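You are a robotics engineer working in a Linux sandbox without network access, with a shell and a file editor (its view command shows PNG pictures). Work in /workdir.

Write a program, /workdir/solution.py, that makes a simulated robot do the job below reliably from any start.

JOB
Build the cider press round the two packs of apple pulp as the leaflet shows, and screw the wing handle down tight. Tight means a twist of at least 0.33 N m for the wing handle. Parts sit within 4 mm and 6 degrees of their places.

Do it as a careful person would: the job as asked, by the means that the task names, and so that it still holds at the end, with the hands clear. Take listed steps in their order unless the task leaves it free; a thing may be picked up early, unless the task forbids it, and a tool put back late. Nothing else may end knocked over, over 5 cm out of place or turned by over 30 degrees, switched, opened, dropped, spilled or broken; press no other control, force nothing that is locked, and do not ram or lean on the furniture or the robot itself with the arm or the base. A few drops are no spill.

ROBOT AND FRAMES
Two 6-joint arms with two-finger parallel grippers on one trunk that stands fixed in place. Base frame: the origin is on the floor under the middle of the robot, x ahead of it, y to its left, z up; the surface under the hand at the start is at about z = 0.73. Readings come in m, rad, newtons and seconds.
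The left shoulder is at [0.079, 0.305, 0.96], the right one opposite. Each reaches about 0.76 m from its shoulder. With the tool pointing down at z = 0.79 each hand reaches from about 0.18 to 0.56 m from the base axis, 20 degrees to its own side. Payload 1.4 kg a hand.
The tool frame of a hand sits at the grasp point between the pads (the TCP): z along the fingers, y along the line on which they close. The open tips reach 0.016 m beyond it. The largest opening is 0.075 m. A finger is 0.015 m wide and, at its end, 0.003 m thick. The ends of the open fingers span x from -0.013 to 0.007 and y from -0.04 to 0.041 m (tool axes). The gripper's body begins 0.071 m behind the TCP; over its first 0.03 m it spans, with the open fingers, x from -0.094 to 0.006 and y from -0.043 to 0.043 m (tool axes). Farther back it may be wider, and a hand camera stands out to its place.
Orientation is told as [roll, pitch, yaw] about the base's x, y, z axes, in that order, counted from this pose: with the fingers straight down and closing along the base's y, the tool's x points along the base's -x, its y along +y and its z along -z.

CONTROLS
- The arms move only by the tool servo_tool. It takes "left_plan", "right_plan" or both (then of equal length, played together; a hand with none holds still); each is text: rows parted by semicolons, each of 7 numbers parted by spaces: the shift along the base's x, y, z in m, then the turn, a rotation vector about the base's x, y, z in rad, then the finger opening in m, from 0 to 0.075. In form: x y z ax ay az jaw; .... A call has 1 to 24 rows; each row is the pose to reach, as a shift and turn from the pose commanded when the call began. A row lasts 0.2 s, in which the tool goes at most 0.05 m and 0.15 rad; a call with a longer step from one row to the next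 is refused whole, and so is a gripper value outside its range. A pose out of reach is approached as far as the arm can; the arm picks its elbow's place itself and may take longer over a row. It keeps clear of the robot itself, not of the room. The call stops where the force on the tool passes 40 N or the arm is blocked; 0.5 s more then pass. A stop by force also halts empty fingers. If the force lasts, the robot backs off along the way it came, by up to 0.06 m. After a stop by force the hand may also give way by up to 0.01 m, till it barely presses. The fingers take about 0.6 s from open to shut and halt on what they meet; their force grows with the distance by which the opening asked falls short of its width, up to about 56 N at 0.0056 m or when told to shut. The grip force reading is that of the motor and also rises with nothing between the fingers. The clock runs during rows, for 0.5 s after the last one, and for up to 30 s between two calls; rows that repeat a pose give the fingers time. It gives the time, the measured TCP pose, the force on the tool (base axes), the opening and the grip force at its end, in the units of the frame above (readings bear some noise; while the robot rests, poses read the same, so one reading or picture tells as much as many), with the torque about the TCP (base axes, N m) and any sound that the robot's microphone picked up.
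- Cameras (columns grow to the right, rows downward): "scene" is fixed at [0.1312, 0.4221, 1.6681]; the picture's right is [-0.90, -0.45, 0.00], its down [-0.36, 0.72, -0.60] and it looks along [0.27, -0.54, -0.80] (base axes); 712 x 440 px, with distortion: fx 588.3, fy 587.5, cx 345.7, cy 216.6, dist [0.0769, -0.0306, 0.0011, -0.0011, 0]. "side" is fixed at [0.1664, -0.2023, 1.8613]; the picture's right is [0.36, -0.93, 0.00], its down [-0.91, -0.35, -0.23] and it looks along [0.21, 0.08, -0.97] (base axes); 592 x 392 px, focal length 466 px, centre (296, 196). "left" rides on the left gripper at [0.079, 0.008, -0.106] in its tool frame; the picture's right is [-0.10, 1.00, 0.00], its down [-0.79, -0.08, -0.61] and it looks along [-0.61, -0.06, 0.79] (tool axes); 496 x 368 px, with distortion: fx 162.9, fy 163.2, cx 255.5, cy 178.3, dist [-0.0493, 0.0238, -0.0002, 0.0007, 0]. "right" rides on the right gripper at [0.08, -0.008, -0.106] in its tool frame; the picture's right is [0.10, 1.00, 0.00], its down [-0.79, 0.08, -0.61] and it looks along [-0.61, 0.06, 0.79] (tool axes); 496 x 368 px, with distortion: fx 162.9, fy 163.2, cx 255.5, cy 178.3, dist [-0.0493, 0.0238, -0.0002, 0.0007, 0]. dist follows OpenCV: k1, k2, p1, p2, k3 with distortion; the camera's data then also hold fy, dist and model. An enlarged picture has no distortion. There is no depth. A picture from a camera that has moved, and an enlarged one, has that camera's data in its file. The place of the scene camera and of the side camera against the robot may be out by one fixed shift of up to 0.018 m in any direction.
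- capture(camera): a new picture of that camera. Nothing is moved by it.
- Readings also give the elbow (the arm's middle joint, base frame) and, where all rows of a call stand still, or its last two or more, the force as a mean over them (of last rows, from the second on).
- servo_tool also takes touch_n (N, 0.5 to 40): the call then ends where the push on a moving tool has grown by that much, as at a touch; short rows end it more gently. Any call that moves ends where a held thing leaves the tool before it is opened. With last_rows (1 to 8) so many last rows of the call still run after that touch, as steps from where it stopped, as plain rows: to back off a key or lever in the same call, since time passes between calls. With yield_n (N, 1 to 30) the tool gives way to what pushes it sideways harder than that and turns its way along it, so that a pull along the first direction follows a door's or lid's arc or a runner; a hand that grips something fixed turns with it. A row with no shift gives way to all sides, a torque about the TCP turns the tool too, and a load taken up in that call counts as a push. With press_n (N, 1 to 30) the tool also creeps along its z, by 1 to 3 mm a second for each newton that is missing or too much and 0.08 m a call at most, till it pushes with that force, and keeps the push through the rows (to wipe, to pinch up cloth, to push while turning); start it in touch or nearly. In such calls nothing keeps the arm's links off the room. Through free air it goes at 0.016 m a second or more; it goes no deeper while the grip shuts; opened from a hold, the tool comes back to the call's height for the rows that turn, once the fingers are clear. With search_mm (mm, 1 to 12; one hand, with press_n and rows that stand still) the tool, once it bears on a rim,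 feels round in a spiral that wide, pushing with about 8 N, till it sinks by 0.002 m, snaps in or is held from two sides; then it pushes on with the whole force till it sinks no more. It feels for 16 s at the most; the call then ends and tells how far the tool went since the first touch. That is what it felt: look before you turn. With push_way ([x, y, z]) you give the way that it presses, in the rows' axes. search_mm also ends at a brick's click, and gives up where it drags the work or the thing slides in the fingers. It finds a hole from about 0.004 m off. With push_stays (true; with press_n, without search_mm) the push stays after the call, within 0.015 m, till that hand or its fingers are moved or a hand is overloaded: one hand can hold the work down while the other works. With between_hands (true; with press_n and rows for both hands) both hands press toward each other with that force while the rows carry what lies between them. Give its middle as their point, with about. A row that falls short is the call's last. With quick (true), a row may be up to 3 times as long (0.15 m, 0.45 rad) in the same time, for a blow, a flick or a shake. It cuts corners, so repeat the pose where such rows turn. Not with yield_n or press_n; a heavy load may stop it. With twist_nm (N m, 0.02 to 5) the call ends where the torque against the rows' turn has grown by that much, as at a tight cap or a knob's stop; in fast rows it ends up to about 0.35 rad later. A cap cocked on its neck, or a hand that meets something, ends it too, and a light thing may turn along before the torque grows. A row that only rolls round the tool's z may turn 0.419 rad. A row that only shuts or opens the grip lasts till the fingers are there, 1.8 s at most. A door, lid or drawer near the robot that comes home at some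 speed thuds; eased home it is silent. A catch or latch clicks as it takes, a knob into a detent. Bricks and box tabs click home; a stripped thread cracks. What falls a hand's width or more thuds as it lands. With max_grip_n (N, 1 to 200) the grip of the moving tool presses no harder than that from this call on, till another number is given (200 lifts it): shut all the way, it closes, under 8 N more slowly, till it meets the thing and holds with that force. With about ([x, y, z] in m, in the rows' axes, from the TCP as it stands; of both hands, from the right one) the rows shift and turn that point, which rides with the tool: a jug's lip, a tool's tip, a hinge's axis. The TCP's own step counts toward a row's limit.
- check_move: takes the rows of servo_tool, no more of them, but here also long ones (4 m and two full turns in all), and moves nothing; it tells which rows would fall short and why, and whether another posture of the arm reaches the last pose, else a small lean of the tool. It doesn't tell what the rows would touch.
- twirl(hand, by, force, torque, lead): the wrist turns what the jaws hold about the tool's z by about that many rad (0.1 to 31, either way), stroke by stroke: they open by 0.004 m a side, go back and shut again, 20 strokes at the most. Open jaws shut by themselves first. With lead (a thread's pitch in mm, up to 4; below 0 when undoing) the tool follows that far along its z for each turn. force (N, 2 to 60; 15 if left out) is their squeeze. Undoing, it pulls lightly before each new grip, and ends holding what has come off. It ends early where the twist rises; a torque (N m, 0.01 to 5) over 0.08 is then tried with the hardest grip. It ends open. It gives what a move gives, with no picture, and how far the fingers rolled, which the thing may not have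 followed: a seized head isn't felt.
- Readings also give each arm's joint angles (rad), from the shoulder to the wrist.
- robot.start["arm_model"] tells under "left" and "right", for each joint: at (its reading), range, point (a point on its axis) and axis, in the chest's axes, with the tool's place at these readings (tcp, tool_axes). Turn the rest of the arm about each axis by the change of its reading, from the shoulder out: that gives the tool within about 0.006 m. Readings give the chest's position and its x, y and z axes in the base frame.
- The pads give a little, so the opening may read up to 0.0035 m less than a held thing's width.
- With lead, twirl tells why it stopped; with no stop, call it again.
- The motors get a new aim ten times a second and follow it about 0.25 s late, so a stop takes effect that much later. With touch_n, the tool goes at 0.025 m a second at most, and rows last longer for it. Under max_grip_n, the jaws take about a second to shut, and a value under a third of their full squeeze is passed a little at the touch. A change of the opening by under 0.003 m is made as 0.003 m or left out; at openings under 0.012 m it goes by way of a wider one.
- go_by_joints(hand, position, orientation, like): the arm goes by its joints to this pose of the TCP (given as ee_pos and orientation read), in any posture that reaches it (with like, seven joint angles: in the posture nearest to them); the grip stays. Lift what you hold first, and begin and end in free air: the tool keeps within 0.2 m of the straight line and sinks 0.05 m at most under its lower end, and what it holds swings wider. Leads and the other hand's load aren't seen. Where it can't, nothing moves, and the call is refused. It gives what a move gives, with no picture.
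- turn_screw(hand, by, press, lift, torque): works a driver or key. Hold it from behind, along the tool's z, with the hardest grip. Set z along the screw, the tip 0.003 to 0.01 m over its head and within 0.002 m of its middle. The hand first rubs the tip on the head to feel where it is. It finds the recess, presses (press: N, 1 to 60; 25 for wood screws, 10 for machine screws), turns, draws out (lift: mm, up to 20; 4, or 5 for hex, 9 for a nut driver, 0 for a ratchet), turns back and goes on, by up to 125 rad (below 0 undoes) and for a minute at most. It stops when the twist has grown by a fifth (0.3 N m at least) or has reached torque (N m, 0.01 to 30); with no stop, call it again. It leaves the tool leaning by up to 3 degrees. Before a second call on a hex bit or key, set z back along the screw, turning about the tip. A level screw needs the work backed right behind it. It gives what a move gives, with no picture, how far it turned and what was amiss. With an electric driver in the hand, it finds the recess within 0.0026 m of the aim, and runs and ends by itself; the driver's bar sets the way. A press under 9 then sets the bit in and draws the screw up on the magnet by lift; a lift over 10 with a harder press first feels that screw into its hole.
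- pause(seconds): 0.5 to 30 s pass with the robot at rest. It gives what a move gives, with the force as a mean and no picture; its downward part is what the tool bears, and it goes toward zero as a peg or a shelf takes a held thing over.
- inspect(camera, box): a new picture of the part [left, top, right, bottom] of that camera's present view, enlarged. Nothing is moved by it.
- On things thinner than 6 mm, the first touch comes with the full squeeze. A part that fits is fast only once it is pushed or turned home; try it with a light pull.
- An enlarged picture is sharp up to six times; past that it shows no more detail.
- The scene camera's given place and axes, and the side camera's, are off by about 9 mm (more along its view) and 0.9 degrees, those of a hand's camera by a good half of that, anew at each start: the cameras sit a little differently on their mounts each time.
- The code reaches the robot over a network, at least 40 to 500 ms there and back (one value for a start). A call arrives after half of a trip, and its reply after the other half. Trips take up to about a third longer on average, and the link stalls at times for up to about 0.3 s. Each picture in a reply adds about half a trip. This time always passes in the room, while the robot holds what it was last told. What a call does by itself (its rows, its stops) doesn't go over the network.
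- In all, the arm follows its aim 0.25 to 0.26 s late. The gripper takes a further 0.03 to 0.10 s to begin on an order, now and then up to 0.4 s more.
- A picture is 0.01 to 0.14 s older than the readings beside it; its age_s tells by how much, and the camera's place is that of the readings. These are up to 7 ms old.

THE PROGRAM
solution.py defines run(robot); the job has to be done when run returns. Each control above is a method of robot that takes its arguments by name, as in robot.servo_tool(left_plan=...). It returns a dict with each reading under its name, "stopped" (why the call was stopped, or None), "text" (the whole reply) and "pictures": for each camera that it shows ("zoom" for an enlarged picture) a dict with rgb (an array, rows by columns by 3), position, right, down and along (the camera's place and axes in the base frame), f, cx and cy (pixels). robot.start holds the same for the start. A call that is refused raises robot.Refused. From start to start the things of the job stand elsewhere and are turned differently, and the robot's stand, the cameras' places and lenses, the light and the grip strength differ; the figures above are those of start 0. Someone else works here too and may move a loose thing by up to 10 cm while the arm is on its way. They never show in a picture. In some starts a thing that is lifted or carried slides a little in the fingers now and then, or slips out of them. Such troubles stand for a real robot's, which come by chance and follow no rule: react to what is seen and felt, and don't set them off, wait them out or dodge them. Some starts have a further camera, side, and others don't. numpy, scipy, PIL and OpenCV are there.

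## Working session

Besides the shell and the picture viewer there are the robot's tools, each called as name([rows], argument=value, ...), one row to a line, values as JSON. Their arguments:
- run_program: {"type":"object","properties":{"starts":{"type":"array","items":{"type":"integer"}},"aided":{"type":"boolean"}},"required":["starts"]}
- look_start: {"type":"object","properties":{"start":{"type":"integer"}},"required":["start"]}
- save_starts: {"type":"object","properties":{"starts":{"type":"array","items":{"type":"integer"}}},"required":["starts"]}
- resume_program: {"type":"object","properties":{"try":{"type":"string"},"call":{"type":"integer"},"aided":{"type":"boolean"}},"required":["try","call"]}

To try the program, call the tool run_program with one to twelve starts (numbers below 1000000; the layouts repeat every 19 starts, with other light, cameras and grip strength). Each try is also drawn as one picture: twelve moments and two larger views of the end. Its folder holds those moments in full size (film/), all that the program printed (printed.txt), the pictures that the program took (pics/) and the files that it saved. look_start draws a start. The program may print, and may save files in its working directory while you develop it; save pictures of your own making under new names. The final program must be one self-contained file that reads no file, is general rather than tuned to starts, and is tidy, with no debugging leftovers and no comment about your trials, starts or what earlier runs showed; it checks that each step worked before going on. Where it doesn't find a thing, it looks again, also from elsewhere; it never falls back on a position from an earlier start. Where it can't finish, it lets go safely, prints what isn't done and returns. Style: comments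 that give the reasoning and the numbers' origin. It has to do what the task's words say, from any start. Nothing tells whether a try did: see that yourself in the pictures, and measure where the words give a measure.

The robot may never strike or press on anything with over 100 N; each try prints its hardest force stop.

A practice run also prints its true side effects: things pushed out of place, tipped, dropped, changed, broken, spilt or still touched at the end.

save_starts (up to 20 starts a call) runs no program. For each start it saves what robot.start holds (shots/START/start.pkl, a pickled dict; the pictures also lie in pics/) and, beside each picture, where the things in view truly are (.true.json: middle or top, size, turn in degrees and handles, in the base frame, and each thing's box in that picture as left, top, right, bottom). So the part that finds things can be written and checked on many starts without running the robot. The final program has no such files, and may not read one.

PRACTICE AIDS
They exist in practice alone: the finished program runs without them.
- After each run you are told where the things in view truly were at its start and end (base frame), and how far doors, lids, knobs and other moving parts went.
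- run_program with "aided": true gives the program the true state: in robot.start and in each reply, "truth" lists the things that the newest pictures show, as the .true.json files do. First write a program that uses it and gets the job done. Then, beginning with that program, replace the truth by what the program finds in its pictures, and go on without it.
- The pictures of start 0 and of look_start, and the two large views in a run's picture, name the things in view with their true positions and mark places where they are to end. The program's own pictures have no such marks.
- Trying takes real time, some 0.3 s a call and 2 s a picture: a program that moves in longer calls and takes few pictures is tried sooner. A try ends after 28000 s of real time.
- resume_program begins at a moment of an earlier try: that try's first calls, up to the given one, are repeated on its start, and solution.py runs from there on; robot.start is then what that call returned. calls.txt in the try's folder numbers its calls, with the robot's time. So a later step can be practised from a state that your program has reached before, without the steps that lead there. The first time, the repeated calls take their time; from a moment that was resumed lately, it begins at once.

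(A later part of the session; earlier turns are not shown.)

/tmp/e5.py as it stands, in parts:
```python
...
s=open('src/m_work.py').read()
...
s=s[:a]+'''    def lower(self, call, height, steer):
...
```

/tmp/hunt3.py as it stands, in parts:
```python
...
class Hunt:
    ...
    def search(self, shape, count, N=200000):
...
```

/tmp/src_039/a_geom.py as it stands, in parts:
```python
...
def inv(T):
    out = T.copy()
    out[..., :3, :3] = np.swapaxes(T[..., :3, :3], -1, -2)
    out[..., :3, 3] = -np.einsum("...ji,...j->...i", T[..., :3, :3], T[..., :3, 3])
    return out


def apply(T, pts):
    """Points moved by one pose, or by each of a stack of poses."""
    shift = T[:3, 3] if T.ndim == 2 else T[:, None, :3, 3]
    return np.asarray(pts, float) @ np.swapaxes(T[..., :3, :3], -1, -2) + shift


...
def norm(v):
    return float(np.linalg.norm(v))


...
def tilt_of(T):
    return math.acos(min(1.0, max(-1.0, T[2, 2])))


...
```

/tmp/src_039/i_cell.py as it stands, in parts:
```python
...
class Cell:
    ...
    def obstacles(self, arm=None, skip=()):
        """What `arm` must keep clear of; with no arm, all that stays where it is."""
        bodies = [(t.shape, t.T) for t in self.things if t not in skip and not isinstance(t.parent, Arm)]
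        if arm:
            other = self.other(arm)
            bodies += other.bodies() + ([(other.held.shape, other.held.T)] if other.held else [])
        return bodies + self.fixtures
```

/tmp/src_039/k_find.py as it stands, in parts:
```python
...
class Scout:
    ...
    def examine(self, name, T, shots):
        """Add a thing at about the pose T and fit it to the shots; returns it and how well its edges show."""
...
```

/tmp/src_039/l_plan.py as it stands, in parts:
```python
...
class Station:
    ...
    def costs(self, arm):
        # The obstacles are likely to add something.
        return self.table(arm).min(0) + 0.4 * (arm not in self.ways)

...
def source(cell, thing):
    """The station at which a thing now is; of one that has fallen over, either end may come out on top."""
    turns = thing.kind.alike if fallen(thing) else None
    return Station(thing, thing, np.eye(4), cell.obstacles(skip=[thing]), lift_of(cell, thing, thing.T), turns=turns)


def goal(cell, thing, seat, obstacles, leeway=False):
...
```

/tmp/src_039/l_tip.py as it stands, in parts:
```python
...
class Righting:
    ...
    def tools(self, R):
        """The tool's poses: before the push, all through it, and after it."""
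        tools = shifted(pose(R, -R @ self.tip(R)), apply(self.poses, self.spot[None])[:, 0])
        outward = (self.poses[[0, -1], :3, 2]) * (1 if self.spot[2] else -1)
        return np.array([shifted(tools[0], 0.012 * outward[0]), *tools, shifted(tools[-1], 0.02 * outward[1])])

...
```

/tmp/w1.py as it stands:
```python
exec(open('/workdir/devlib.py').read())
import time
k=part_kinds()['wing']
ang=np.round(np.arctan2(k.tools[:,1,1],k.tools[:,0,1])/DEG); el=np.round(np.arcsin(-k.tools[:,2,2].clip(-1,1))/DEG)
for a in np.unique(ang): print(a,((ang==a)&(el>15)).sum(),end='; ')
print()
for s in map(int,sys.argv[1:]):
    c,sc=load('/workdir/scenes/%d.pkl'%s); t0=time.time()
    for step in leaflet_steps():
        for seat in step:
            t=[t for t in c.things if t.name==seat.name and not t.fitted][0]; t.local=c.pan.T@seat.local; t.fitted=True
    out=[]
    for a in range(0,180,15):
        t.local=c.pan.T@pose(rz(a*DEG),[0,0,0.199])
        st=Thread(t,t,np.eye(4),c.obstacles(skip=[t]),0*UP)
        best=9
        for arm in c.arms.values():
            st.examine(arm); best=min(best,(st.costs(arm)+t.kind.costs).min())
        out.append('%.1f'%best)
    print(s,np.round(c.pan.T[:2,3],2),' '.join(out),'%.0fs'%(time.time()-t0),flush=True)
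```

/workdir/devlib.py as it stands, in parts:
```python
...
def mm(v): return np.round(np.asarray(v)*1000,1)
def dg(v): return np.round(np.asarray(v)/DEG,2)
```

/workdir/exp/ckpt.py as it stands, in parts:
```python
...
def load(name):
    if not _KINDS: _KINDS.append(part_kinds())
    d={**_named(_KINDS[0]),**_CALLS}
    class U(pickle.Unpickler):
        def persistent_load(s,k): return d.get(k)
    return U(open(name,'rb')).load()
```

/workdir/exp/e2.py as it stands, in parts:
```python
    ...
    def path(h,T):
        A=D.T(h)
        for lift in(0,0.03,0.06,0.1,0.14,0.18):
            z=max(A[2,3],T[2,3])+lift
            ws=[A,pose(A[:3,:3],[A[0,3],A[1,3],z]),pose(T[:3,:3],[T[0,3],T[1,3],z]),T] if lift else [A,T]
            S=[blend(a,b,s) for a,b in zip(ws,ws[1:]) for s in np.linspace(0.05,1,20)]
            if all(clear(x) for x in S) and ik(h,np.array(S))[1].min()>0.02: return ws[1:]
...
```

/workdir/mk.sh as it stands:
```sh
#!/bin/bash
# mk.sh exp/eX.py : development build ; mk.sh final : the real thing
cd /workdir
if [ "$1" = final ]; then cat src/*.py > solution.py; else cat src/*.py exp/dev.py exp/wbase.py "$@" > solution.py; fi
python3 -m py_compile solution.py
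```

View /workdir/runs/040_start39/film.png

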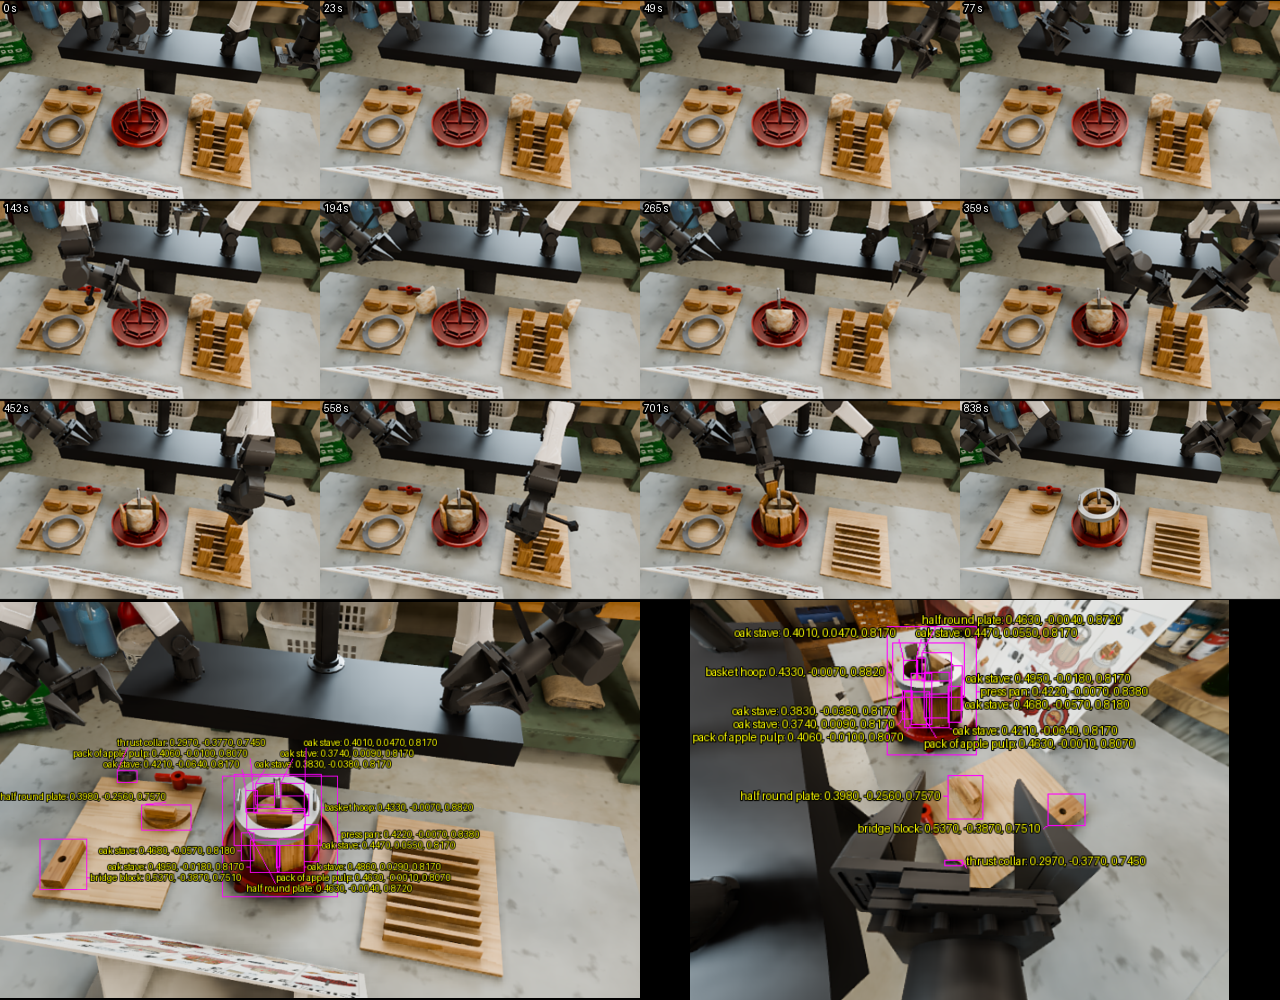

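```bash
cd /workdir; cat /tmp/h2.log; cat exp/w1.py exp/wbase.py; cat /tmp/p2.py
```

```text
1 pack 6 r0.070 3+7+1s true q0.69 0.260
    q0.69 0.256 0.260 off 0 mm [-0.    0.01 -1.  ]
    q0.67 0.149 0.259 off 1 mm [ 0.    0.01 -1.  ]
    q0.52 0.136 0.132 off 13 mm [-0.01 -0.    1.  ]
1 hoop 6 r0.110 3+7+1s true q0.66 0.258
    q0.65 0.158 0.259 off 0 mm [-0.01  0.    1.  ]
    q0.65 0.205 0.259 off 0 mm [ 0.01 -0.    1.  ]
    q0.65 0.123 0.258 off 1 mm [-0.01  0.    1.  ]
1 plate 6 r0.058 3+7+1s true q0.68 0.244
    q0.68 0.229 0.244 off 0 mm [ 0.03 -0.    1.  ]
    q0.65 0.142 0.245 off 0 mm [ 0.03 -0.    1.  ]
    q0.53 0.103 0.183 off 1 mm [0.13 0.05 0.99]
1 block 6 r0.051 2+6+1s true q0.73 0.299
    q0.73 0.264 0.298 off 0 mm [-0.   -0.01  1.  ]
    q0.73 0.127 0.300 off 0 mm [-0.   -0.02  1.  ]
    q0.73 0.115 0.299 off 1 mm [-0.   -0.01  1.  ]
1 collar 6 r0.028 2+6+0s true q0.62 0.304
    q0.63 0.287 0.303 off 0 mm [-0.41 -0.18  0.9 ]
    q0.63 0.172 0.304 off 1 mm [0.44 0.05 0.9 ]
    q0.56 0.135 0.286 off 1 mm [-0.34  0.2   0.92]
1 wing 6 r0.053 3+7+0s true q0.63 0.179
    q0.63 0.171 0.179 off 0 mm [-0.03 -0.01  1.  ]
    q0.52 0.121 0.053 off 226 mm [ 0.15  0.75 -0.64]
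    q0.31 0.116 0.063 off 190 mm [0.73 0.26 0.63]
1 stave 6 r0.061 3+7+1s true q0.48 0.172
    q0.48 0.160 0.171 off 1 mm [-0.  0. -1.]
    q0.46 0.143 0.134 off 219 mm [ 0.16 -0.04  0.99]
    q0.45 0.117 0.134 off 219 mm [ 0.16 -0.05  0.99]
2 pack 6 r0.070 3+7+1s true q0.57 0.190
    q0.57 0.187 0.190 off 0 mm [ 0.01  0.   -1.  ]
    q0.55 0.102 0.184 off 1 mm [0.01 0.02 1.  ]
    q0.39 0.112 0.084 off 4 mm [-0.06 -1.   -0.07]
2 hoop 6 r0.110 3+7+1s true q0.60 0.221
    q0.61 0.107 0.220 off 1 mm [0.   0.01 1.  ]
    q0.61 0.208 0.220 off 0 mm [-0.01  0.    1.  ]
    q0.61 0.109 0.219 off 1 mm [0.   0.01 1.  ]
2 plate 6 r0.058 3+7+1s true q0.61 0.221
    q0.61 0.128 0.221 off 1 mm [ 0.06 -0.    1.  ]
    q0.61 0.202 0.221 off 0 mm [ 0.06 -0.    1.  ]
    q0.59 0.122 0.222 off 1 mm [0.06 0.   1.  ]
2 block 6 r0.051 2+6+1s true q0.68 0.262
    q0.68 0.250 0.261 off 0 mm [-0.01 -0.02  1.  ]
    q0.68 0.092 0.261 off 1 mm [0.01 0.02 1.  ]
    q0.39 0.103 0.110 off 10 mm [ 0.18 -0.15 -0.97]
2 collar 6 r0.028 3+6+1s true q0.56 0.293
    q0.55 0.279 0.293 off 0 mm [ 0.01  0.02 -1.  ]
    q0.50 0.178 0.232 off 3 mm [ 0.11 -0.18  0.98]
    q0.46 0.191 0.172 off 6 mm [-0.37 -0.03 -0.93]
2 wing 6 r0.053 3+7+1s true q0.59 0.181
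    q0.58 0.172 0.181 off 0 mm [0.03 0.   1.  ]
    q0.57 0.111 0.181 off 1 mm [-0.05  0.    1.  ]
    q0.57 0.102 0.177 off 1 mm [ 0.06 -0.    1.  ]
2 stave 6 r0.061 3+6+0s true q0.57 0.168
    q0.57 0.148 0.168 off 1 mm [ 0.  0. -1.]
    q0.40 0.125 0.105 off 271 mm [0.81 0.59 0.03]
    q0.40 0.125 0.107 off 272 mm [0.76 0.64 0.06]
3 pack 6 r0.070 3+7+0s true q0.65 0.228
    q0.65 0.222 0.228 off 0 mm [-0.01  0.   -1.  ]
    q0.45 0.162 0.156 off 313 mm [-0.87  0.41  0.27]
    q0.43 0.152 0.154 off 295 mm [-0.87 -0.41 -0.27]
3 hoop 6 r0.110 3+9+1s true q0.63 0.219
    q0.63 0.181 0.220 off 0 mm [-0.01 -0.02  1.  ]
    q0.63 0.207 0.219 off 0 mm [-0.   -0.02  1.  ]
    q0.62 0.122 0.217 off 1 mm [-0.01  0.02  1.  ]
3 plate 6 r0.058 4+11+1s true q0.62 0.227
    q0.65 0.147 0.225 off 1 mm [ 0.07 -0.    1.  ]
    q0.65 0.228 0.222 off 1 mm [ 0.07 -0.    1.  ]
    q0.61 0.108 0.217 off 2 mm [0.07 0.02 1.  ]
3 block 6 r0.051 3+11+1s true q0.65 0.260
    q0.66 0.134 0.262 off 1 mm [ 0.   -0.01 -1.  ]
    q0.65 0.246 0.260 off 0 mm [-0.01 -0.01 -1.  ]
    q0.48 0.120 0.153 off 13 mm [-0.   -0.01  1.  ]
3 collar 6 r0.028 3+10+0s true q0.59 0.283
    q0.59 0.282 0.281 off 0 mm [ 0.25  0.15 -0.96]
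    q0.38 0.146 0.093 off 218 mm [-0.38 -0.76  0.53]
    q0.38 0.150 0.086 off 174 mm [-0.62 -0.58 -0.53]
3 wing 6 r0.053 3+19+0s true q0.58 0.192
    q0.59 0.208 0.203 off 0 mm [-0.04 -0.    1.  ]
    q0.55 0.133 0.072 off 179 mm [ 0.83 -0.16 -0.54]
    q0.55 0.131 0.070 off 198 mm [ 0.27  0.8  -0.53]
3 stave 6 r0.061 5+6+1s true q0.58 0.171
    q0.51 0.130 0.094 off 7 mm [0.06 0.1  0.99]
    q0.45 0.130 0.128 off 12 mm [ 0.23  0.05 -0.97]
    q0.38 0.123 0.057 off 237 mm [-0.12  0.05 -0.99]
5 pack 6 r0.070 3+6+1s true q0.60 0.235
    q0.60 0.232 0.236 off 0 mm [0.01 0.02 1.  ]
    q0.46 0.156 0.165 off 2 mm [-0.   -1.    0.01]
    q0.35 0.143 0.135 off 301 mm [ 0.89 -0.46 -0.05]
5 hoop 6 r0.110 2+6+1s true q0.62 0.247
    q0.62 0.241 0.248 off 0 mm [-0.01  0.    1.  ]
    q0.62 0.162 0.248 off 0 mm [ 0.01 -0.    1.  ]
    q0.62 0.128 0.247 off 0 mm [-0.01  0.01  1.  ]
5 plate 6 r0.058 4+6+1s true q0.61 0.222
    q0.62 0.094 0.222 off 0 mm [ 0.04 -0.    1.  ]
    q0.61 0.119 0.221 off 0 mm [ 0.03 -0.    1.  ]
    q0.61 0.222 0.221 off 0 mm [ 0.03 -0.    1.  ]
5 block 6 r0.051 2+6+1s true q0.68 0.273
    q0.68 0.245 0.274 off 0 mm [0.01 0.03 1.  ]
    q0.68 0.116 0.274 off 0 mm [0.01 0.02 1.  ]
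    q0.67 0.106 0.274 off 1 mm [ 0.01 -0.01 -1.  ]
5 collar 6 r0.028 2+6+1s true q0.53 0.279
    q0.53 0.244 0.283 off 0 mm [0.02 0.01 1.  ]
    q0.53 0.162 0.280 off 0 mm [-0.02 -0.    1.  ]
    q0.49 0.182 0.240 off 2 mm [-0.06  0.07 -1.  ]
5 wing 6 r0.053 2+8+1s true q0.58 0.169
    q0.58 0.166 0.169 off 1 mm [0.06 0.   1.  ]
    q0.57 0.103 0.169 off 1 mm [ 0.06 -0.    1.  ]
    q0.56 0.089 0.168 off 0 mm [0.02 0.02 1.  ]
5 stave 6 r0.061 3+6+1s true q0.60 0.197
    q0.60 0.179 0.197 off 1 mm [-0.01  0.01  1.  ]
    q0.54 0.140 0.122 off 7 mm [-0.1   0.06  0.99]
    q0.45 0.137 0.065 off 285 mm [ 0.6   0.8  -0.03]
def main(robot,s):
    w,steps=begin(robot)
    try:
        while steps:
            if steps[0][0].name=='stave' and len(steps[0])==8: steps[0]=stave_order(w.cell,steps[0])
            checkpoint(w,steps)
            w.fill(steps[0][0])
            steps[0].pop(0)
            if not steps[0]: steps.pop(0)
        checkpoint(w,steps)
        h=Handle(w,[t for t in w.cell.things if t.name=='wing'][0])
        _t=h.tighten
        def tighten(): checkpoint(w,steps); return _t()
        h.tighten=tighten
        h.screw_down(); print('done',REC.n)
    except Trouble as e:
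        log('TROUBLE, giving up',traceback.format_exc()[-700:]); print('gave up:',e,REC.n); checkpoint(w,steps)
    stand_clear(w)
def desc(c):
    T=c.T@c.grip; return '%s e%d o%d d%d c%.1f'%(np.round(T[:2,3],2),math.asin(min(1,-T[2,2]))/DEG,(c.opening-c.width)*1000,c.drop*1000,c.cost)
def state(call,tag):
    th=call.station.thing; arm=call.arm; R=call.T[:3,:3]; foot=th.shape.middle*[1,1,0]
    log(tag,'off',mm((apply(th.T,foot)-apply(call.T,foot))@R),dg(gap(call.T,th.T)[1]@R),'F',arm.force,'aim-read',mm(gap(arm.reading,arm.aim)[0]),'gap',mm(arm.opening),'t',REC.last['time_s'])
def wrap_method(cls,name,before=None,after=None):
    f=getattr(cls,name)
    def g(self,*a,**k):
        if before: before(self,*a,**k)
        r=f(self,*a,**k)
        if after: after(r,self,*a,**k)
        return r
    setattr(cls,name,g)
_plan=plan
def plan(cell,things,seat):
    t=time.process_time(); a,b=_plan(cell,things,seat)
    log('PLAN',seat.name,int(yaw_of(seat.local)/DEG),'%s w%d z%d: %s > %s %s'%(a.arm.hand,a.width*1000,1000*apply(a.grip,[0,0,.006])[2],desc(a),desc(b),'SEAT' if b.station.seat else 'REST'),'%.0fs'%(time.process_time()-t)); return a,b
def _taken(r,w,call):
    arm=call.arm; log('taken gap',mm(arm.opening),'width',mm(call.width),'F',arm.force,'aim-read',mm(gap(arm.reading,arm.aim)[0]),'grip',REC.last[arm.hand+'_grasp_force'])
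wrap_method(Worker,'take',after=_taken)
def _inhand(r,w,call,*a):
    d,t=gap(np.eye(4),call.arm.held.local@call.grip); log('in hand',mm(d),dg(t),'' if r is call else 'REVISED '+desc(r)); state(r,'  ')
wrap_method(Worker,'in_hand',after=_inhand)
wrap_method(Worker,'lower',before=lambda w,call,h,st: state(call,'lower from'),after=lambda r,w,call,h,st: state(call,'lower to %.0f %s'%(h*1000,r)+(' steer %s'%mm(st[:2]) if st.any() else '')))
def _seated(r,w,th,seat):
    P=w.cell.pan.T@seat.local; P=min([P@T for T in th.kind.turns],key=lambda T:norm(gap(T,th.T)[1]))
    if norm(P[:3,3]-th.T[:3,3])<0.05: log('SEATED' if r else 'NOT SEATED',th.name,mm((th.middle-apply(P,th.shape.middle))@P[:3,:3]),dg(gap(P,th.T)[1]@P[:3,:3]),'t',REC.last['time_s'])
    else: log('NOT SEATED, rests at',np.round(th.middle,3),'up',np.round(th.T[2,:3],2))
wrap_method(Worker,'seated',after=_seated)
_ex=Scout.examine
def examine(self,*a):
    t=Cell.track; Cell.track=_track
    try: return _ex(self,*a)
    finally: Cell.track=t
Scout.examine=examine
def resume():
    import glob
    run,n=open('/workdir/resume.txt').read().split(); REC.n=int(n)
    return load(glob.glob('/workdir/runs/%s*/ck%s.pkl'%(run,n))[0])
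def begin(robot):
    if robot.start['time_s']>0: return resume()
    c=Cell(robot); sc=Scout(c); sc.set_out(); return Worker(c,sc),leaflet_steps()
def checkpoint(w,steps): save('ck%d.pkl'%REC.n,(w,steps),w.cell); log('CHECKPOINT')

wrap_method(Worker,'recover',before=lambda w,arm,thing: log('TROUBLE',str(sys.exc_info()[1])[:90],'held',bool(arm.held),'gap',mm(arm.opening),'at',np.round(thing.middle,3),'t',REC.last['time_s']))
_where=Worker.whereabouts
def whereabouts(self,thing):
    was=thing.middle; r=_where(self,thing)
    if r is not thing or norm(r.middle-was)>0.006: log('TROUBLE over:','same' if r is thing else 'found anew','moved',mm(r.middle-was),'up',np.round(r.T[2,:3],2))
    return r
Worker.whereabouts=whereabouts
_br=best_righting
def best_righting(cell,pack):
    way,arm,R=r=_br(cell,pack); log('PLAN righting',arm.hand,'skew',dg(way.skew),'run',mm(way.run),way.square,np.round(R[:,2],2)); return r
_WATCH=[]
def _moved(r,arm,*a):
    if _WATCH:
        tip=apply(arm.T,Handle.TIP)-_WATCH[0].wing.T[:3,3]; a=math.atan2(tip[1],tip[0])
        log('wing push at %.0f r %.1f z %.1f'%(a/DEG,1000*norm(tip[:2]),1000*tip[2]),'F',np.round(arm.force@rz(a),1))
wrap_method(Arm,'move',after=_moved)
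for _n in ('crank','tighten'): wrap_method(Handle,_n,before=lambda h,*a:_WATCH.append(h),after=lambda r,h,*a:_WATCH.clear())
wrap_method(Handle,'choose_push',after=lambda r,h: log('WING push',r[0].hand,np.round(r[1][:3,2],2),np.round(r[1][:3,0],2),'point',mm(r[2]),'dir',np.round(-r[3][:2,1],2)))
def _located(r,h):
    L=inv(h.cell.pan.T)@h.wing.T; log('WING at',mm(L[:3,3]),'yaw %.0f tilt %.1f gap %.1f'%(yaw_of(h.wing.T)/DEG,tilt_of(L)/DEG,1000*h.gap()),'pan',mm(h.cell.pan.T[:2,3]),dg(yaw_of(h.cell.pan.T)))
wrap_method(Handle,'locate',after=_located)
wrap_method(Handle,'choose_round',after=lambda r,h,z: log('WING round',r[0].hand,dg(r[1:3])))
wrap_method(Handle,'crank',after=lambda r,h,*a: log('WING cranked, stopped',r,'expect yaw %.0f'%(yaw_of(h.wing.T)/DEG)))
wrap_method(Handle,'tighten',after=lambda r,h: log('WING tight',r))
wrap_method(Worker,'start_thread',after=lambda r,w,call: log('WING started',mm((inv(w.cell.pan.T)@call.arm.held.T)[:3,3]),'stroke',dg(gap(call.arm.held.T,call.T)[1][2])))
exec(open('/workdir/devlib.py').read())
import time
def desc(c):
    T=c.T@c.grip; return '%s e%d o%d d%d c%.1f'%(np.round(T[:2,3],2),math.asin(min(1,-T[2,2]))/DEG,(c.opening-c.width)*1000,c.drop*1000,c.cost)
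only=os.environ.get('ONLY','').split()
for s in map(int,sys.argv[1:]):
    c,sc=load('/workdir/scenes/%d.pkl'%s); T0=time.time()
    print('=====',s,np.round(c.pan.T[:2,3],2))
    for step in leaflet_steps():
        if step[0].name=='stave' and (not only or 'stave' in only): step=stave_order(c,step)
        for seat in step:
            t0=time.time(); things=[t for t in c.things if t.name==seat.name and not t.fitted]; out=[]; t=things[0]
            for _ in range(4 if not only or seat.name in only else 0):
                try: a,b=plan(c,things,seat)
                except Trouble as e: out.append('NONE'); break
                t=a.station.thing
                out.append('%s w%d z%d: %s > %s'%(a.arm.hand[0],a.width*1000,1000*apply(a.grip,[0,0,.006])[2],desc(a),desc(b)))
                t.local=b.T
                if b.station.seat: break
            if out: print(seat.name,int(yaw_of(seat.local)/DEG),'%.0fs'%(time.time()-t0),' || '.join(out),flush=True)
            t.local=c.pan.T@seat.local; t.fitted=True
    print('total %.0fs'%(time.time()-T0))
```

```bash
cd /workdir; ./mk.sh exp/w1.py
```

```text
(no output)
```

run_program(starts=[39])

```text
start 39: the program ran to its end; ended at 1142 s after 681 calls; force stops 0; side effects: none; picture: runs/041_start39/film.png
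truly, at the start (base frame, m): press pan middle [0.422, -0.007, 0.838], turned -80.0 degrees; oak stave middle [0.565, 0.328, 0.796], turned -91.0 degrees; oak stave middle [0.564, 0.238, 0.796], turned -91.0 degrees; oak stave middle [0.51, 0.328, 0.796], turned -91.0 degrees; oak stave middle [0.509, 0.238, 0.796], turned -91.0 degrees; oak stave middle [0.455, 0.329, 0.796], turned -91.0 degrees; oak stave middle [0.454, 0.239, 0.796], turned -91.0 degrees; oak stave middle [0.4, 0.329, 0.796], turned -91.0 degrees; oak stave middle [0.399, 0.239, 0.796], turned -91.0 degrees; pack of apple pulp middle [0.327, 0.394, 0.786], turned 158.0 degrees; half round plate middle [0.398, -0.256, 0.757], turned -87.0 degrees; pack of apple pulp middle [0.324, 0.204, 0.786], turned 127.0 degrees; half round plate middle [0.405, -0.368, 0.757], turned -87.0 degrees; basket hoop middle [0.513, -0.275, 0.759], turned -87.0 degrees; bridge block middle [0.537, -0.387, 0.751], turned -87.0 degrees; thrust collar middle [0.297, -0.377, 0.745], turned -26.0 degrees
truly, at the end (base frame, m): press pan middle [0.422, -0.007, 0.838], turned -80.0 degrees; oak stave middle [0.486, 0.028, 0.817], turned -57.0 degrees; oak stave middle [0.383, -0.037, 0.817], turned -57.0 degrees; oak stave middle [0.495, -0.018, 0.817], turned 78.0 degrees; oak stave middle [0.421, -0.064, 0.817], turned -12.0 degrees; oak stave middle [0.375, 0.009, 0.817], turned 77.0 degrees; oak stave middle [0.401, 0.047, 0.817], turned -147.0 degrees; oak stave middle [0.448, 0.056, 0.817], turned -12.0 degrees; oak stave middle [0.468, -0.056, 0.817], turned -147.0 degrees; pack of apple pulp middle [0.407, -0.011, 0.807], turned 100.0 degrees; half round plate middle [0.404, -0.01, 0.872], turned 99.0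 degrees; pack of apple pulp middle [0.463, -0.001, 0.807], turned -80.0 degrees; half round plate middle [0.462, -0.001, 0.872], turned -81.0 degrees; basket hoop middle [0.434, -0.005, 0.881], turned -80.0 degrees; bridge block middle [0.435, -0.003, 0.903], turned -82.0 degrees; thrust collar middle [0.434, -0.004, 0.922], turned 149.0 degrees
done 678
```

```bash
cd /workdir; ls runs/040_start39 | head; ls runs/040_start39/pics | wc -l; tail -n 45 runs/040_start39/calls.txt | cut -c1-150; W=170 ./lg 041_start39 'PLAN|SEATED|TROUBLE|CHECK' | tail -22; cat exp/dev.py | head -70
```

```text
calls.txt
film
film.png
pics
printed.txt
solution.py
348
442 763.3 s servo_tool
443 764.6 s servo_tool
444 765.8 s servo_tool
445 767.4 s servo_tool
446 768.6 s servo_tool
447 771.0 s servo_tool
448 771.2 s inspect
449 771.6 s inspect
450 774.8 s servo_tool
451 778.6 s servo_tool
452 778.8 s inspect
453 780.6 s servo_tool
454 781.9 s servo_tool
455 782.0 s inspect
456 783.8 s servo_tool
457 785.0 s servo_tool
458 786.7 s servo_tool
459 788.8 s servo_tool
460 788.9 s inspect
461 794.9 s servo_tool
462 795.1 s inspect
463 795.4 s inspect
464 797.2 s servo_tool
465 798.5 s servo_tool
466 799.7 s servo_tool
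467 800.9 s servo_tool
468 801.1 s inspect
469 801.5 s inspect
470 802.8 s servo_tool
471 804.1 s servo_tool
472 805.3 s servo_tool
473 807.1 s servo_tool
474 808.7 s servo_tool
475 810.6 s servo_tool
476 813.0 s servo_tool
477 816.4 s servo_tool
478 818.6 s servo_tool
479 819.9 s servo_tool
480 821.1 s servo_tool
481 823.5 s servo_tool
482 823.7 s inspect
483 824.1 s inspect
484 831.0 s servo_tool
485 837.2 s servo_tool
486 838.4 s servo_tool
391 PLAN stave 22 left w42 z111: [0.56 0.33] e59 o22 d0 c0.0 > [0.48 0.02] e60 o6 d9 c2.5 SEAT 2s
422 SEATED stave [ 0.3 -0.3 -0.7] [-0.12 -0.45 -0.02] t 722.5
422 CHECKPOINT
422 PLAN hoop 0 right w5 z32: [ 0.51 -0.34] e67 o22 d0 c0.6 > [ 0.44 -0.07] e67 o22 d5 c0.3 SEAT 0s
450 SEATED hoop [ 0.3 -0.1  0.2] [-0.02  0.    0.19] t 764.5
450 CHECKPOINT
450 PLAN plate 0 right w59 z28: [ 0.4  -0.37] e35 o15 d0 c0.5 > [ 0.46 -0.  ] e37 o15 d12 c1.4 SEAT 1s
482 SEATED plate [-1.5 -0.7 -0.7] [ 0.23 -0.89 -0.  ] t 807.5
482 CHECKPOINT
482 PLAN plate 180 right w15 z28: [ 0.4  -0.25] e75 o21 d0 c0.7 > [ 0.41 -0.02] e75 o13 d12 c2.8 SEAT 4s
511 SEATED plate [ 1.   1.9 -1.4] [ 0.25 -0.98 -0.48] t 854.9
511 CHECKPOINT
511 PLAN block 0 right w36 z15: [ 0.53 -0.39] e52 o22 d0 c0.4 > [ 0.43 -0.01] e52 o22 d1 c0.1 SEAT 0s
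539 SEATED block [ 0.3 -0.1 -1.3] [-0.39 -0.03  0.37] t 894.8
539 CHECKPOINT
539 PLAN collar 0 right w38 z14: [ 0.29 -0.38] e79 o22 d0 c0.4 > [ 0.43 -0.  ] e60 o22 d1 c0.7 SEAT 3s
568 SEATED collar [-0.2  0.8 -1.2] [ 0.57  0.1  -0.11] t 937.8
568 CHECKPOINT
568 PLAN wing 0 left w30 z16: [ 0.3  -0.26] e44 o22 d0 c0.1 > [ 0.43 -0.01] e45 o22 d0 c0.0 SEAT 14s
602 SEATED wing [-0.5 -0.3 -0.9] [  0.51   0.55 -12.74] t 1010.3
602 CHECKPOINT
653 CHECKPOINT
import pickle, os, time, sys, traceback, io
np.set_printoptions(precision=4,suppress=True,linewidth=200)
_LOG=open('log.txt','w')
def log(*a):
    print('%3d'%REC.n,*a,file=_LOG,flush=True)
def mm(v): return np.round(np.asarray(v)*1000,1)
def dg(v): return np.round(np.asarray(v)/DEG,2)
class Rec:
    def __init__(s,robot):
        s.r=robot; s.start=robot.start; s.Refused=robot.Refused; s.n=0; s.f=open('rec.pkl','wb'); s.dump('start',{},robot.start); s.last=robot.start; s.truth=robot.start.get('truth')
    def dump(s,name,k,r):
        r=dict(r); r['pictures']={c:{**p,'rgb':cv2.imencode('.png',p['rgb'])[1]} for c,p in r.get('pictures',{}).items()}
        pickle.dump((name,k,r),s.f); s.f.flush()
    def __getattr__(s,name):
        def f(**k):
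            r=getattr(s.r,name)(**k); s.n+=1; s.dump(name,k,r); s.truth=r.get('truth',s.truth)
            extra=[l for l in r['text'].split('\n') if l and not l.startswith(('left_','right_','time_s','chest','picture','left joints allow','right joints allow'))]
            if name not in('capture','inspect','check_move'):
                s.last=r
                if r['stopped'] or extra: log('   >>',name,r['stopped'],extra)
            return r
        return f
# ---- checkpoints: the whole object graph, with code objects and shapes by name
exec(open('/workdir/exp/ckpt.py').read())
# ---- overlays
_OV={}
def _flush():
    os.makedirs('ov',exist_ok=True)
    for n,im in list(_OV.items()):
        cv2.imwrite('ov/%04d.jpg'%n,im,[1,85])
    _OV.clear()
_shoot=Cell.shoot
def shoot(self,camera,pts=None):
    _flush(); s=_shoot(self,camera,pts)
    if s: s.n=REC.n; _canvas(s)
    return s
def _canvas(s):
    if s.n not in _OV:
        im=cv2.imread('ov/%04d.jpg'%s.n) if os.path.exists('ov/%04d.jpg'%s.n) else None
        if im is None:
            im=cv2.resize(s.view.rgb[:,:,::-1],None,fx=744/s.view.width,fy=744/s.view.width,interpolation=cv2.INTER_CUBIC); cv2.putText(im,'%d %s'%(s.n,s.name),(3,18),0,0.6,(0,255,255),2)
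        _OV[s.n]=im
    return _OV[s.n]
Cell.shoot=shoot
_fit=Fit.__init__
def _fit_init(self,view,outline,X0,*a):
    _fit(self,view,outline,X0,*a); self.X0=X0; self.px=outline.place(self.pose)[0]
Fit.__init__=_fit_init
_track=Cell.track
def track(self,shot,thing,*a,**k):
    fit=_track(self,shot,thing,*a,**k)
    if fit:
        t=twist_of(inv(fit.X0)@fit.pose); log('  see',shot.n,shot.name,thing.name,'q%.2f n%.0f s%.0f'%(fit.quality,fit.stretches,fit.surprise),mm(t[:3]),dg(t[3:]),'' if fit.good else 'BAD')
        im=_canvas(shot)
        for p in (fit.px+.5)*744/shot.view.width-.5: cv2.circle(im,(int(p[0]*16),int(p[1]*16)),10,(0,255,0) if fit.good else (255,0,255),-1,cv2.LINE_AA,4)
    return fit
Cell.track=track
NAMES={'oak stave':'stave','pack of apple pulp':'pack','half round plate':'plate','basket hoop':'hoop','bridge block':'block','thrust collar':'collar'}
def true_things(s):
    import json,glob
    d={}
    for f in glob.glob(f'/workdir/shots/{s%19}/pics/*.true.json'):
        for t in json.load(open(f))['things']: d[(t['name'],tuple(t['centre']))]=t
    return list(d.values())
def run(robot):
    global REC
    REC=Rec(robot); s=int(os.getcwd().split('start')[-1].split('_')[0])
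    try: main(REC,s)
    except Exception:
        log(traceback.format_exc()); print(traceback.format_exc()[-600:])
```

```bash
cd /workdir; cat > /tmp/q1.py <<'EOF'
import sys,time; sys.path.insert(0,'/workdir')
from devlib import *
w,steps=load('runs/041_start39/ck482.pkl'); c=w.cell
seat=steps[0][0]; th=[t for t in c.things if t.name=='plate' and not t.fitted][0]
obs=c.obstacles(skip=[th]); g=goal(c,th,seat,obs); s=source(c,th)
for arm in c.arms.values():
    g.examine(arm); s.examine(arm)
    k=np.nonzero(np.isfinite(g.costs(arm)))[0]
    print(arm.hand,len(k),'src',np.isfinite(s.costs(arm)).sum())
    for i in k[np.argsort(g.costs(arm)[k])][:14]:
        T=g.T@g.tools[i]; print('  w%.0f'%(1000*g.widths[i]),mm(apply(g.tools[i],[0,0,.006])),np.round(T[:3,2],2),'%.2f'%g.costs(arm)[i],'src %.2f'%s.costs(arm)[i],mm(g.ways[arm][0,i][:2]))
for t in c.things: print(t.name,mm((inv(c.pan.T)@t.T)[:3,3]),dg(tilt_of(t.T)))
EOF
python3 /tmp/q1.py; sed -n 1,118p src/e_parts.py
```

```text
left 26 src 0
  w60 [29.  0. 28.] [ 0.91  0.16 -0.38] 0.72 src inf [12. 75.]
  w60 [29.  0. 28.] [ 0.95  0.17 -0.26] 0.72 src inf [12. 75.]
  w60 [29.  0. 28.] [ 0.85  0.15 -0.5 ] 0.73 src inf [12. 75.]
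  w60 [29.  0. 28.] [ 0.78  0.14 -0.61] 0.75 src inf [12. 75.]
  w60 [29.  0. 28.] [ 0.7   0.12 -0.71] 0.78 src inf [12. 75.]
  w60 [29.  0. 28.] [ 0.6   0.1  -0.79] 0.81 src inf [12. 75.]
  w60 [29.  0. 28.] [ 0.98  0.17 -0.13] 0.82 src inf [12. 75.]
  w60 [29.  0. 28.] [ 0.49  0.09 -0.87] 0.87 src inf [12. 75.]
  w16 [ 29. -21.  28.] [ 0.14 -0.78 -0.61] 0.89 src inf [12.  28.6]
  w60 [29.  0. 28.] [ 0.38  0.07 -0.92] 0.96 src inf [12.  72.6]
  w16 [ 29. -21.  28.] [ 0.12 -0.7  -0.71] 1.01 src inf [12.  28.6]
  w60 [29.  0. 28.] [ 0.25  0.04 -0.97] 1.13 src inf [12. 75.]
  w16 [ 29. -21.  28.] [ 0.15 -0.85 -0.5 ] 1.20 src inf [12.  37.6]
  w16 [ 29. -11.  28.] [ 0.15 -0.85 -0.5 ] 1.22 src inf [12.  28.6]
right 34 src 118
  w60 [29.  0. 28.] [ 0.95  0.17 -0.26] 0.72 src inf [12. 75.]
  w60 [29.  0. 28.] [ 0.91  0.16 -0.38] 0.72 src inf [12. 75.]
  w60 [29.  0. 28.] [ 0.98  0.17 -0.13] 0.72 src inf [12. 75.]
  w60 [29.  0. 28.] [ 0.85  0.15 -0.5 ] 0.73 src inf [12. 75.]
  w60 [29.  0. 28.] [ 0.78  0.14 -0.61] 0.75 src inf [12. 75.]
  w60 [29.  0. 28.] [ 0.7   0.12 -0.71] 0.78 src inf [12. 75.]
  w60 [29.  0. 28.] [ 0.6   0.1  -0.79] 0.81 src inf [12. 75.]
  w60 [29.  0. 28.] [ 0.49  0.09 -0.87] 0.87 src inf [12. 75.]
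  w16 [29. 21. 28.] [-0.14  0.78 -0.61] 0.90 src inf [12.  28.6]
  w60 [29.  0. 28.] [ 0.38  0.07 -0.92] 0.96 src inf [12.  72.6]
  w16 [29. 21. 28.] [-0.12  0.7  -0.71] 1.01 src inf [12.  28.6]
  w60 [29.  0. 28.] [ 0.25  0.04 -0.97] 1.08 src inf [12. 75.]
  w60 [29.  0. 28.] [ 0.13  0.02 -0.99] 1.18 src inf [12. 75.]
  w16 [29. 21. 28.] [-0.15  0.85 -0.5 ] 1.20 src inf [12.  37.6]
pan [0. 0. 0.] 0.04
leaflet [202.  -58.5   1.8] 0.97
rack [ 65.2 282.   -0.5] 0.08
board [ -40.4 -302.5   -0.8] 0.1
wing [-178.7 -225.9    7.4] 0.59
hoop [ -0.4   0.1 130.3] 0.03
block [  34.2 -395.3    7.6] 0.63
plate [ -1.2  -0.7 122.8] 0.88
collar [-197.  -343.5    7.2] 27.85
pack [-0.1 -2.2 29.3] 0.47
plate [-108.4 -237.9    6.5] 1.71
pack [ 0.  -1.6 29.1] 0.34
stave [ 22.7 -57.3  29. ] 0.13
stave [24.1 56.8 29.3] 0.25
stave [-23.4  56.8  29.3] 0.17
stave [-57.   23.8  29.6] 0.34
stave [-23.7 -56.8  29.2] 0.22
stave [ 56.7 -23.4  29.3] 0.18
stave [-57.  -23.5  29. ] 0.26
stave [57.8 23.4 29.2] 0.42
# --------------------------------------------------------------------- parts
# All sizes are in metres and come from fitting these outlines to close pictures
# of the parts. Each part's frame has z up as it is fitted in the press, with its
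# origin in the bottom face; round parts, packs and plates have it on their axis.
TABLE_Z, BOARD = 0.73, 0.008
SLOT_R, SLOT_TOP, PAN_FLOOR, SPINDLE_TOP, RAIL_H = 0.0616, 0.047, 0.030, 0.2155, 0.0223
STAVE = np.array([0.011, 0.042, 0.115])
PACK_R, PACK_FLAT, PACK_H = 0.0482, 0.0082, 0.094
HOOP_LIP, HOOP_H, PLATE_H, BLOCK_H, COLLAR_H, WING_H = 0.015, 0.0173, 0.037, 0.024, 0.014, 0.030
PITCH = 0.003    # of the spindle's thread, which is right-handed
GROOVES = (np.arange(4) - 1.5) * 0.055 + 0.0325
RACK_PLACES = [(x, y, BOARD) for x in GROOVES for y in (-0.045, 0.045)]


def pan_shape():
    """The spindle is the z axis, the spout points along -x and the rib runs along y."""
    s = Shape(0.003)
    s.arc(0.1006, 0.0447, 1, -1, 0.001)
    s.cylinder(0.107, 0.0275, 0.0447, 0.001, hollow=slab(PAN_FLOOR, 1, 0.1006))
    s.cylinder(0.0059, PAN_FLOOR, SPINDLE_TOP - 0.004, edges="v")
    s.cylinder(0.0042, SPINDLE_TOP - 0.004, SPINDLE_TOP, edges="t")
    for k in range(8):
        a = (k + 0.5) * math.pi / 4
        slot = s.walls(oblong(0.0563, 0.067, -0.0211, 0.0211, a), PAN_FLOOR, SLOT_TOP + 1e-5, 0.0006, -1, "t")
        s.prism(oblong(0.0526, 0.072, -0.0246, 0.0246, a), PAN_FLOOR, SLOT_TOP, 0.0006, "t", slot)
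    for a in (0, math.pi):
        s.prism(oblong(-0.0044, 0.0044, 0.007, 0.052, a), PAN_FLOOR, 0.0405, 0.0008, "t")
    gutter = s.walls(oblong(-0.14, -0.1, -0.012, 0.012), 0.026, 0.04, 0.0008, -1, "")
    s.prism(oblong(-0.1317, -0.1, -0.0157, 0.0157), 0.022, 0.038, 0.0008, "tbv", gutter)
    for k in range(4):
        a = (k + 0.5) * math.pi / 2
        s.cylinder(0.0135, 0, 0.029, 0, "b", centre=(0.0993 * math.cos(a), 0.0993 * math.sin(a)))
    return s.done()


def box_shape(x0, x1, y0, y1, z0, z1, bevel=0.0, step=0.002):
    s = Shape(step)
    s.prism(oblong(x0, x1, y0, y1), z0, z1, bevel)
    return s.done()


def stave_shape():
    """Both ends are chamfered all round."""
    s, (thick, wide, tall) = Shape(), STAVE * [0.5, 0.5, 1]
    rings = ((0.0016, 0), (0, 0.0032), (0, tall - 0.0032), (0.0016, tall))
    s.loft([np.c_[oblong(cut - thick, thick - cut, cut - wide, wide - cut), [z] * 4] for cut, z in rings], crease=0.3)
    return s.done()


def pack_shape():
    s = Shape(0.003)
    rings = ((0.0025, 0), (0, 0.008), (0, PACK_H - 0.008), (0.0025, PACK_H))
    s.loft([bow(PACK_R - inset, PACK_FLAT + inset, z, 10) for inset, z in rings])
    return s.done()


def hoop_shape():
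    """A skirt that goes round the staves, a lip that rests on them, and two tabs."""
    s = Shape(0.003)
    s.arc(0.0762, 0, -1)
    s.arc(0.0736, HOOP_H, 1)
    s.cylinder(0.0759, 0, HOOP_H, 0.002, "v", slab(-1, 1, 0.0715))
    s.cylinder(0.0736, HOOP_LIP, HOOP_H, 0, "", s.bore(0.0548, HOOP_LIP, HOOP_H, 0.0003))
    for a in (0, math.pi):
        s.prism(oblong(-0.0157, 0.0157, 0.0632, 0.0675, a), HOOP_H, 0.0412, 0.0012)
    return s.done()


def plate_shape():
    s = Shape()
    s.loft([bow(0.0515, 0.0078, z, 12) for z in (0, 0.0132)], 0.0003)
    s.prism(oblong(0.0212, 0.0368, -0.0298, 0.0298), 0.0132, PLATE_H, 0.001)
    return s.done()


def block_shape():
    s = Shape()
    s.prism(oblong(-0.046, 0.046, -0.018, 0.018), 0, BLOCK_H, 0.0003, hollow=s.bore(0.0069, 0, BLOCK_H))
    return s.done()


def collar_shape():
    s = Shape()
    s.cylinder(0.019, 0, COLLAR_H, 0.0007, hollow=s.bore(0.0066, 0, COLLAR_H, 0.0007))
    return s.done()


def wing_shape():
    s = Shape()
    s.cylinder(0.015, 0, WING_H, 0.0007, hollow=s.bore(0.0061, 0, WING_H, 0.0005))
    for a in (0, math.pi):
        s.prism(oblong(-0.0055, 0.0055, 0.012, 0.0485, a), 0.013, WING_H, 0.0025)
    return s.done()


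def board_shape(grooves=(), staves=()):
    """A board, with grooves across x, and with staves that stand in them."""
    s = Shape(0.004)
    s.prism(oblong(-0.15, 0.15, -0.115, 0.115), 0, BOARD, 0.0005)
    for x, side in itertools.product(grooves, (-0.0109, 0.0109)):
        s.prism(oblong(x + side - 0.0046, x + side + 0.0046, -0.0795, 0.0795), BOARD, BOARD + RAIL_H, 0.0005, "tv")
    for x, y, z in staves:
        s.prism(oblong(-0.0055, 0.0055, -0.021, 0.021) + [x, y], z, z + STAVE[2], 0.0015, "tv")
    return s.done()


def leaflet_shape():
    """An A3 card that leans back along x by 31 degrees, with its prop behind it."""
    s = Shape(0.012)
    s.loft([[[0.15, y, 0], [0, y, 0], [0.153, y, 0.2546]] for y in (-0.21, 0.21)])
    s.edges[s.edges[:, 0] > 0.601 * s.edges[:, 2] + 0.001, 14] = 2
    return s.done()


def finger_shape(sides, opening=0.0):
    """The fingers on the given sides (+1, -1) of the tool's y axis."""
    s = Shape()
    # In mm: z, then x of the back and of the front, then the thickness.
```

```bash
cd /workdir; cat > /tmp/st.py <<'EOF'
import glob,re,numpy as np,sys
D={}
for f in sorted(glob.glob('runs/*/log.txt')):
    if f.split('/')[1][:3]<sys.argv[1]: continue
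    plan=''
    for l in open(f):
        if ' PLAN ' in l: plan=l.strip()
        m=re.search(r'(NOT )?SEATED (\w+) \[(.*?)\] \[(.*?)\]',l)
        if m: D.setdefault(m[2],[]).append((np.array(m[3].split(),float),np.array(m[4].split(),float),f.split('/')[1],plan))
for k,v in D.items():
    e=np.array([np.linalg.norm(a[0]) for a in v]); print(k,len(v),'pct50/90/max',np.round(np.percentile(e,[50,90,100]),1),'mean',np.round(np.mean([a[0] for a in v],0),1),'sd',np.round(np.std([a[0] for a in v],0),1))
    for a in sorted(v,key=lambda a:-np.linalg.norm(a[0]))[:5 if k in('plate','pack') else 2]: print('    ',a[0],a[1],a[2],a[3][:110])
EOF
python3 /tmp/st.py 028
```

```text
pack 34 pct50/90/max [1.9 3.1 4.7] mean [-0.  -0.1 -0.5] sd [1.2 1.5 0.7]
     [ 3.6 -2.9 -0.6] [ 0.31 -0.53 -0.32] 032_start7 119 PLAN pack 180 left w37 z84: [ 0.29 -0.21] e38 o22 d0 c0.0 > [0.45 0.16] e37 o12 d5 c0.7 SEAT 3s
     [ 1.   2.6 -2.1] [-0.18  0.69 -1.39] 034_start38 55 PLAN pack 0 right w37 z60: [0.32 0.11] e33 o22 d0 c0.2 > [ 0.55 -0.19] e37 o6 d5 c3.1 SEAT 15s
     [ 0.4 -3.3 -0.4] [ 0.4  -0.73  0.2 ] 039_start1 122 PLAN pack 180 left w37 z84: [0.3  0.41] e30 o22 d0 c2.4 > [0.4  0.02] e30 o12 d5 c1.3 SEAT 15s
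     [-0.4 -3.1  0.3] [ 1.04 -0.71  0.3 ] 032_start4 243 PLAN pack 180 left w37 z84: [0.38 0.24] e59 o22 d0 c0.0 > [0.51 0.05] e59 o6 d1 c3.7 SEAT 17s
     [ 1.1 -2.9 -0.4] [-0.18 -0.72  0.09] 039_start2 94 PLAN pack 180 left w37 z84: [0.4  0.31] e37 o22 d0 c0.0 > [ 0.48 -0.1 ] e37 o12 d5 c1.2 SEAT 1s
stave 117 pct50/90/max [0.7 0.9 1.4] mean [ 0.   0.1 -0.6] sd [0.2 0.3 0.2]
     [ 1.2 -0.3 -0.6] [-0.33 -1.21  0.25] 034_start41 383 PLAN stave 22 left w42 z111: [0.56 0.3 ] e60 o22 d0 c0.0 > [0.53 0.07] e60 o6 d9 c2.5 SEAT 2s
     [ 0.2  1.1 -0.6] [ 0.34  0.2  -0.33] 032_start7 248 PLAN stave -67 left w11 z105: [0.53 0.45] e52 o22 d0 c0.0 > [0.51 0.08] e52 o22 d5 c0.5 SEAT 1s
hoop 22 pct50/90/max [ 2.8 40.6 43.2] mean [-7.1 12.3 -4.1] sd [11.1 19.5  4.5]
     [ 15.6 -38.7 -11. ] [31.8  16.49  0.4 ] 032_start0 480 PLAN hoop 0 right w5 z32: [ 0.57 -0.41] e67 o22 d0 c0.6 > [ 0.52 -0.16] e67 o22 d5 c0.3 SEAT 0s
     [-17.7  36.3  -9.1] [-31.85 -17.56   2.72] 032_start0 518 PLAN hoop 0 right w5 z32: [ 0.55 -0.33] e27 o22 d0 c0.1 > [ 0.53 -0.29] e15 o22 d1 c0.1 SEAT 0s
plate 24 pct50/90/max [2.3 2.8 3.7] mean [-0.9  0.1 -1.1] sd [1.5 1.1 0.4]
     [-3.2  0.1 -1.8] [-0.02  1.58 -0.27] 032_start7 510 PLAN plate 0 left w59 z28: [ 0.41 -0.08] e36 o15 d0 c0.5 > [0.5  0.14] e37 o15 d12 c1.4 SEAT 1s
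     [-2.6 -0.9 -2.2] [-0.29  0.65  0.34] 032_start18 771 PLAN plate 0 right w59 z28: [ 0.36 -0.17] e37 o15 d0 c0.9 > [0.56 0.07] e37 o15 d12 c1.4 SEAT 1s
     [-2.1 -1.5 -1.2] [-0.35 -1.03 -0.38] 034_start33 625 PLAN plate 0 right w59 z28: [ 0.43 -0.35] e34 o15 d0 c0.5 > [0.51 0.02] e37 o15 d12 c1.4 SEAT 1s
     [-2.6 -0.6 -0.9] [-0.7   0.23  0.05] 032_start4 858 PLAN plate 0 right w59 z28: [ 0.44 -0.3 ] e35 o15 d0 c0.5 > [0.56 0.03] e37 o15 d12 c1.4 SEAT 1s
     [-2.3 -1.2 -0.8] [ 0.55  0.37 -0.11] 032_start17 579 PLAN plate 180 right w15 z28: [ 0.39 -0.28] e87 o21 d0 c0.3 > [ 0.44 -0.09] e89 o21 d12 c1.2 SEAT 1s
block 12 pct50/90/max [1.2 1.6 1.7] mean [-0.   0.1 -0.9] sd [0.6 0.5 0.3]
     [ 1.   0.3 -1.3] [-0.29  0.03  0.21] 034_start33 720 PLAN block 0 right w36 z14: [ 0.57 -0.38] e45 o22 d0 c0.5 > [0.48 0.01] e45 o22 d1 c0.1 SEAT 0s
     [ 0.7  1.  -1. ] [-0.54  0.03 -0.05] 032_start4 956 PLAN block 0 right w36 z14: [ 0.57 -0.33] e45 o12 d0 c0.5 > [0.53 0.03] e45 o22 d1 c0.1 SEAT 0s
collar 12 pct50/90/max [1.1 1.7 2.8] mean [-0.2 -0.1 -0.9] sd [0.5 0.5 0.6]
     [ 0.4 -1.2 -2.5] [-1.25 -0.46  0.13] 034_start38 725 PLAN collar 0 right w38 z9: [ 0.34 -0.62] e46 o22 d0 c0.4 > [ 0.53 -0.22] e67 o22 d1 c0.1 SEAT 3s
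     [-0.4  0.8 -1.5] [-0.22 -0.1  -0.14] 034_start33 751 PLAN collar 0 right w38 z14: [ 0.34 -0.38] e46 o22 d0 c0.5 > [0.48 0.01] e45 o22 d1 c0.1 SEAT 2s
wing 12 pct50/90/max [0.9 1.1 2.2] mean [-0.  -0.1 -0.8] sd [0.4 0.2 0.5]
     [ 1.1 -0.1 -1.9] [ 0.6   0.66 31.57] 034_start38 753 PLAN wing 0 right w30 z22: [ 0.38 -0.47] e60 o22 d0 c0.0 > [ 0.53 -0.23] e60 o22 d0 c0.0 SEAT 9s
     [-0.5 -0.3 -0.9] [  0.51   0.55 -12.74] 041_start39 568 PLAN wing 0 left w30 z16: [ 0.3  -0.26] e44 o22 d0 c0.1 > [ 0.43 -0.01] e45 o22 d0 c0.0 SEAT 14s
```

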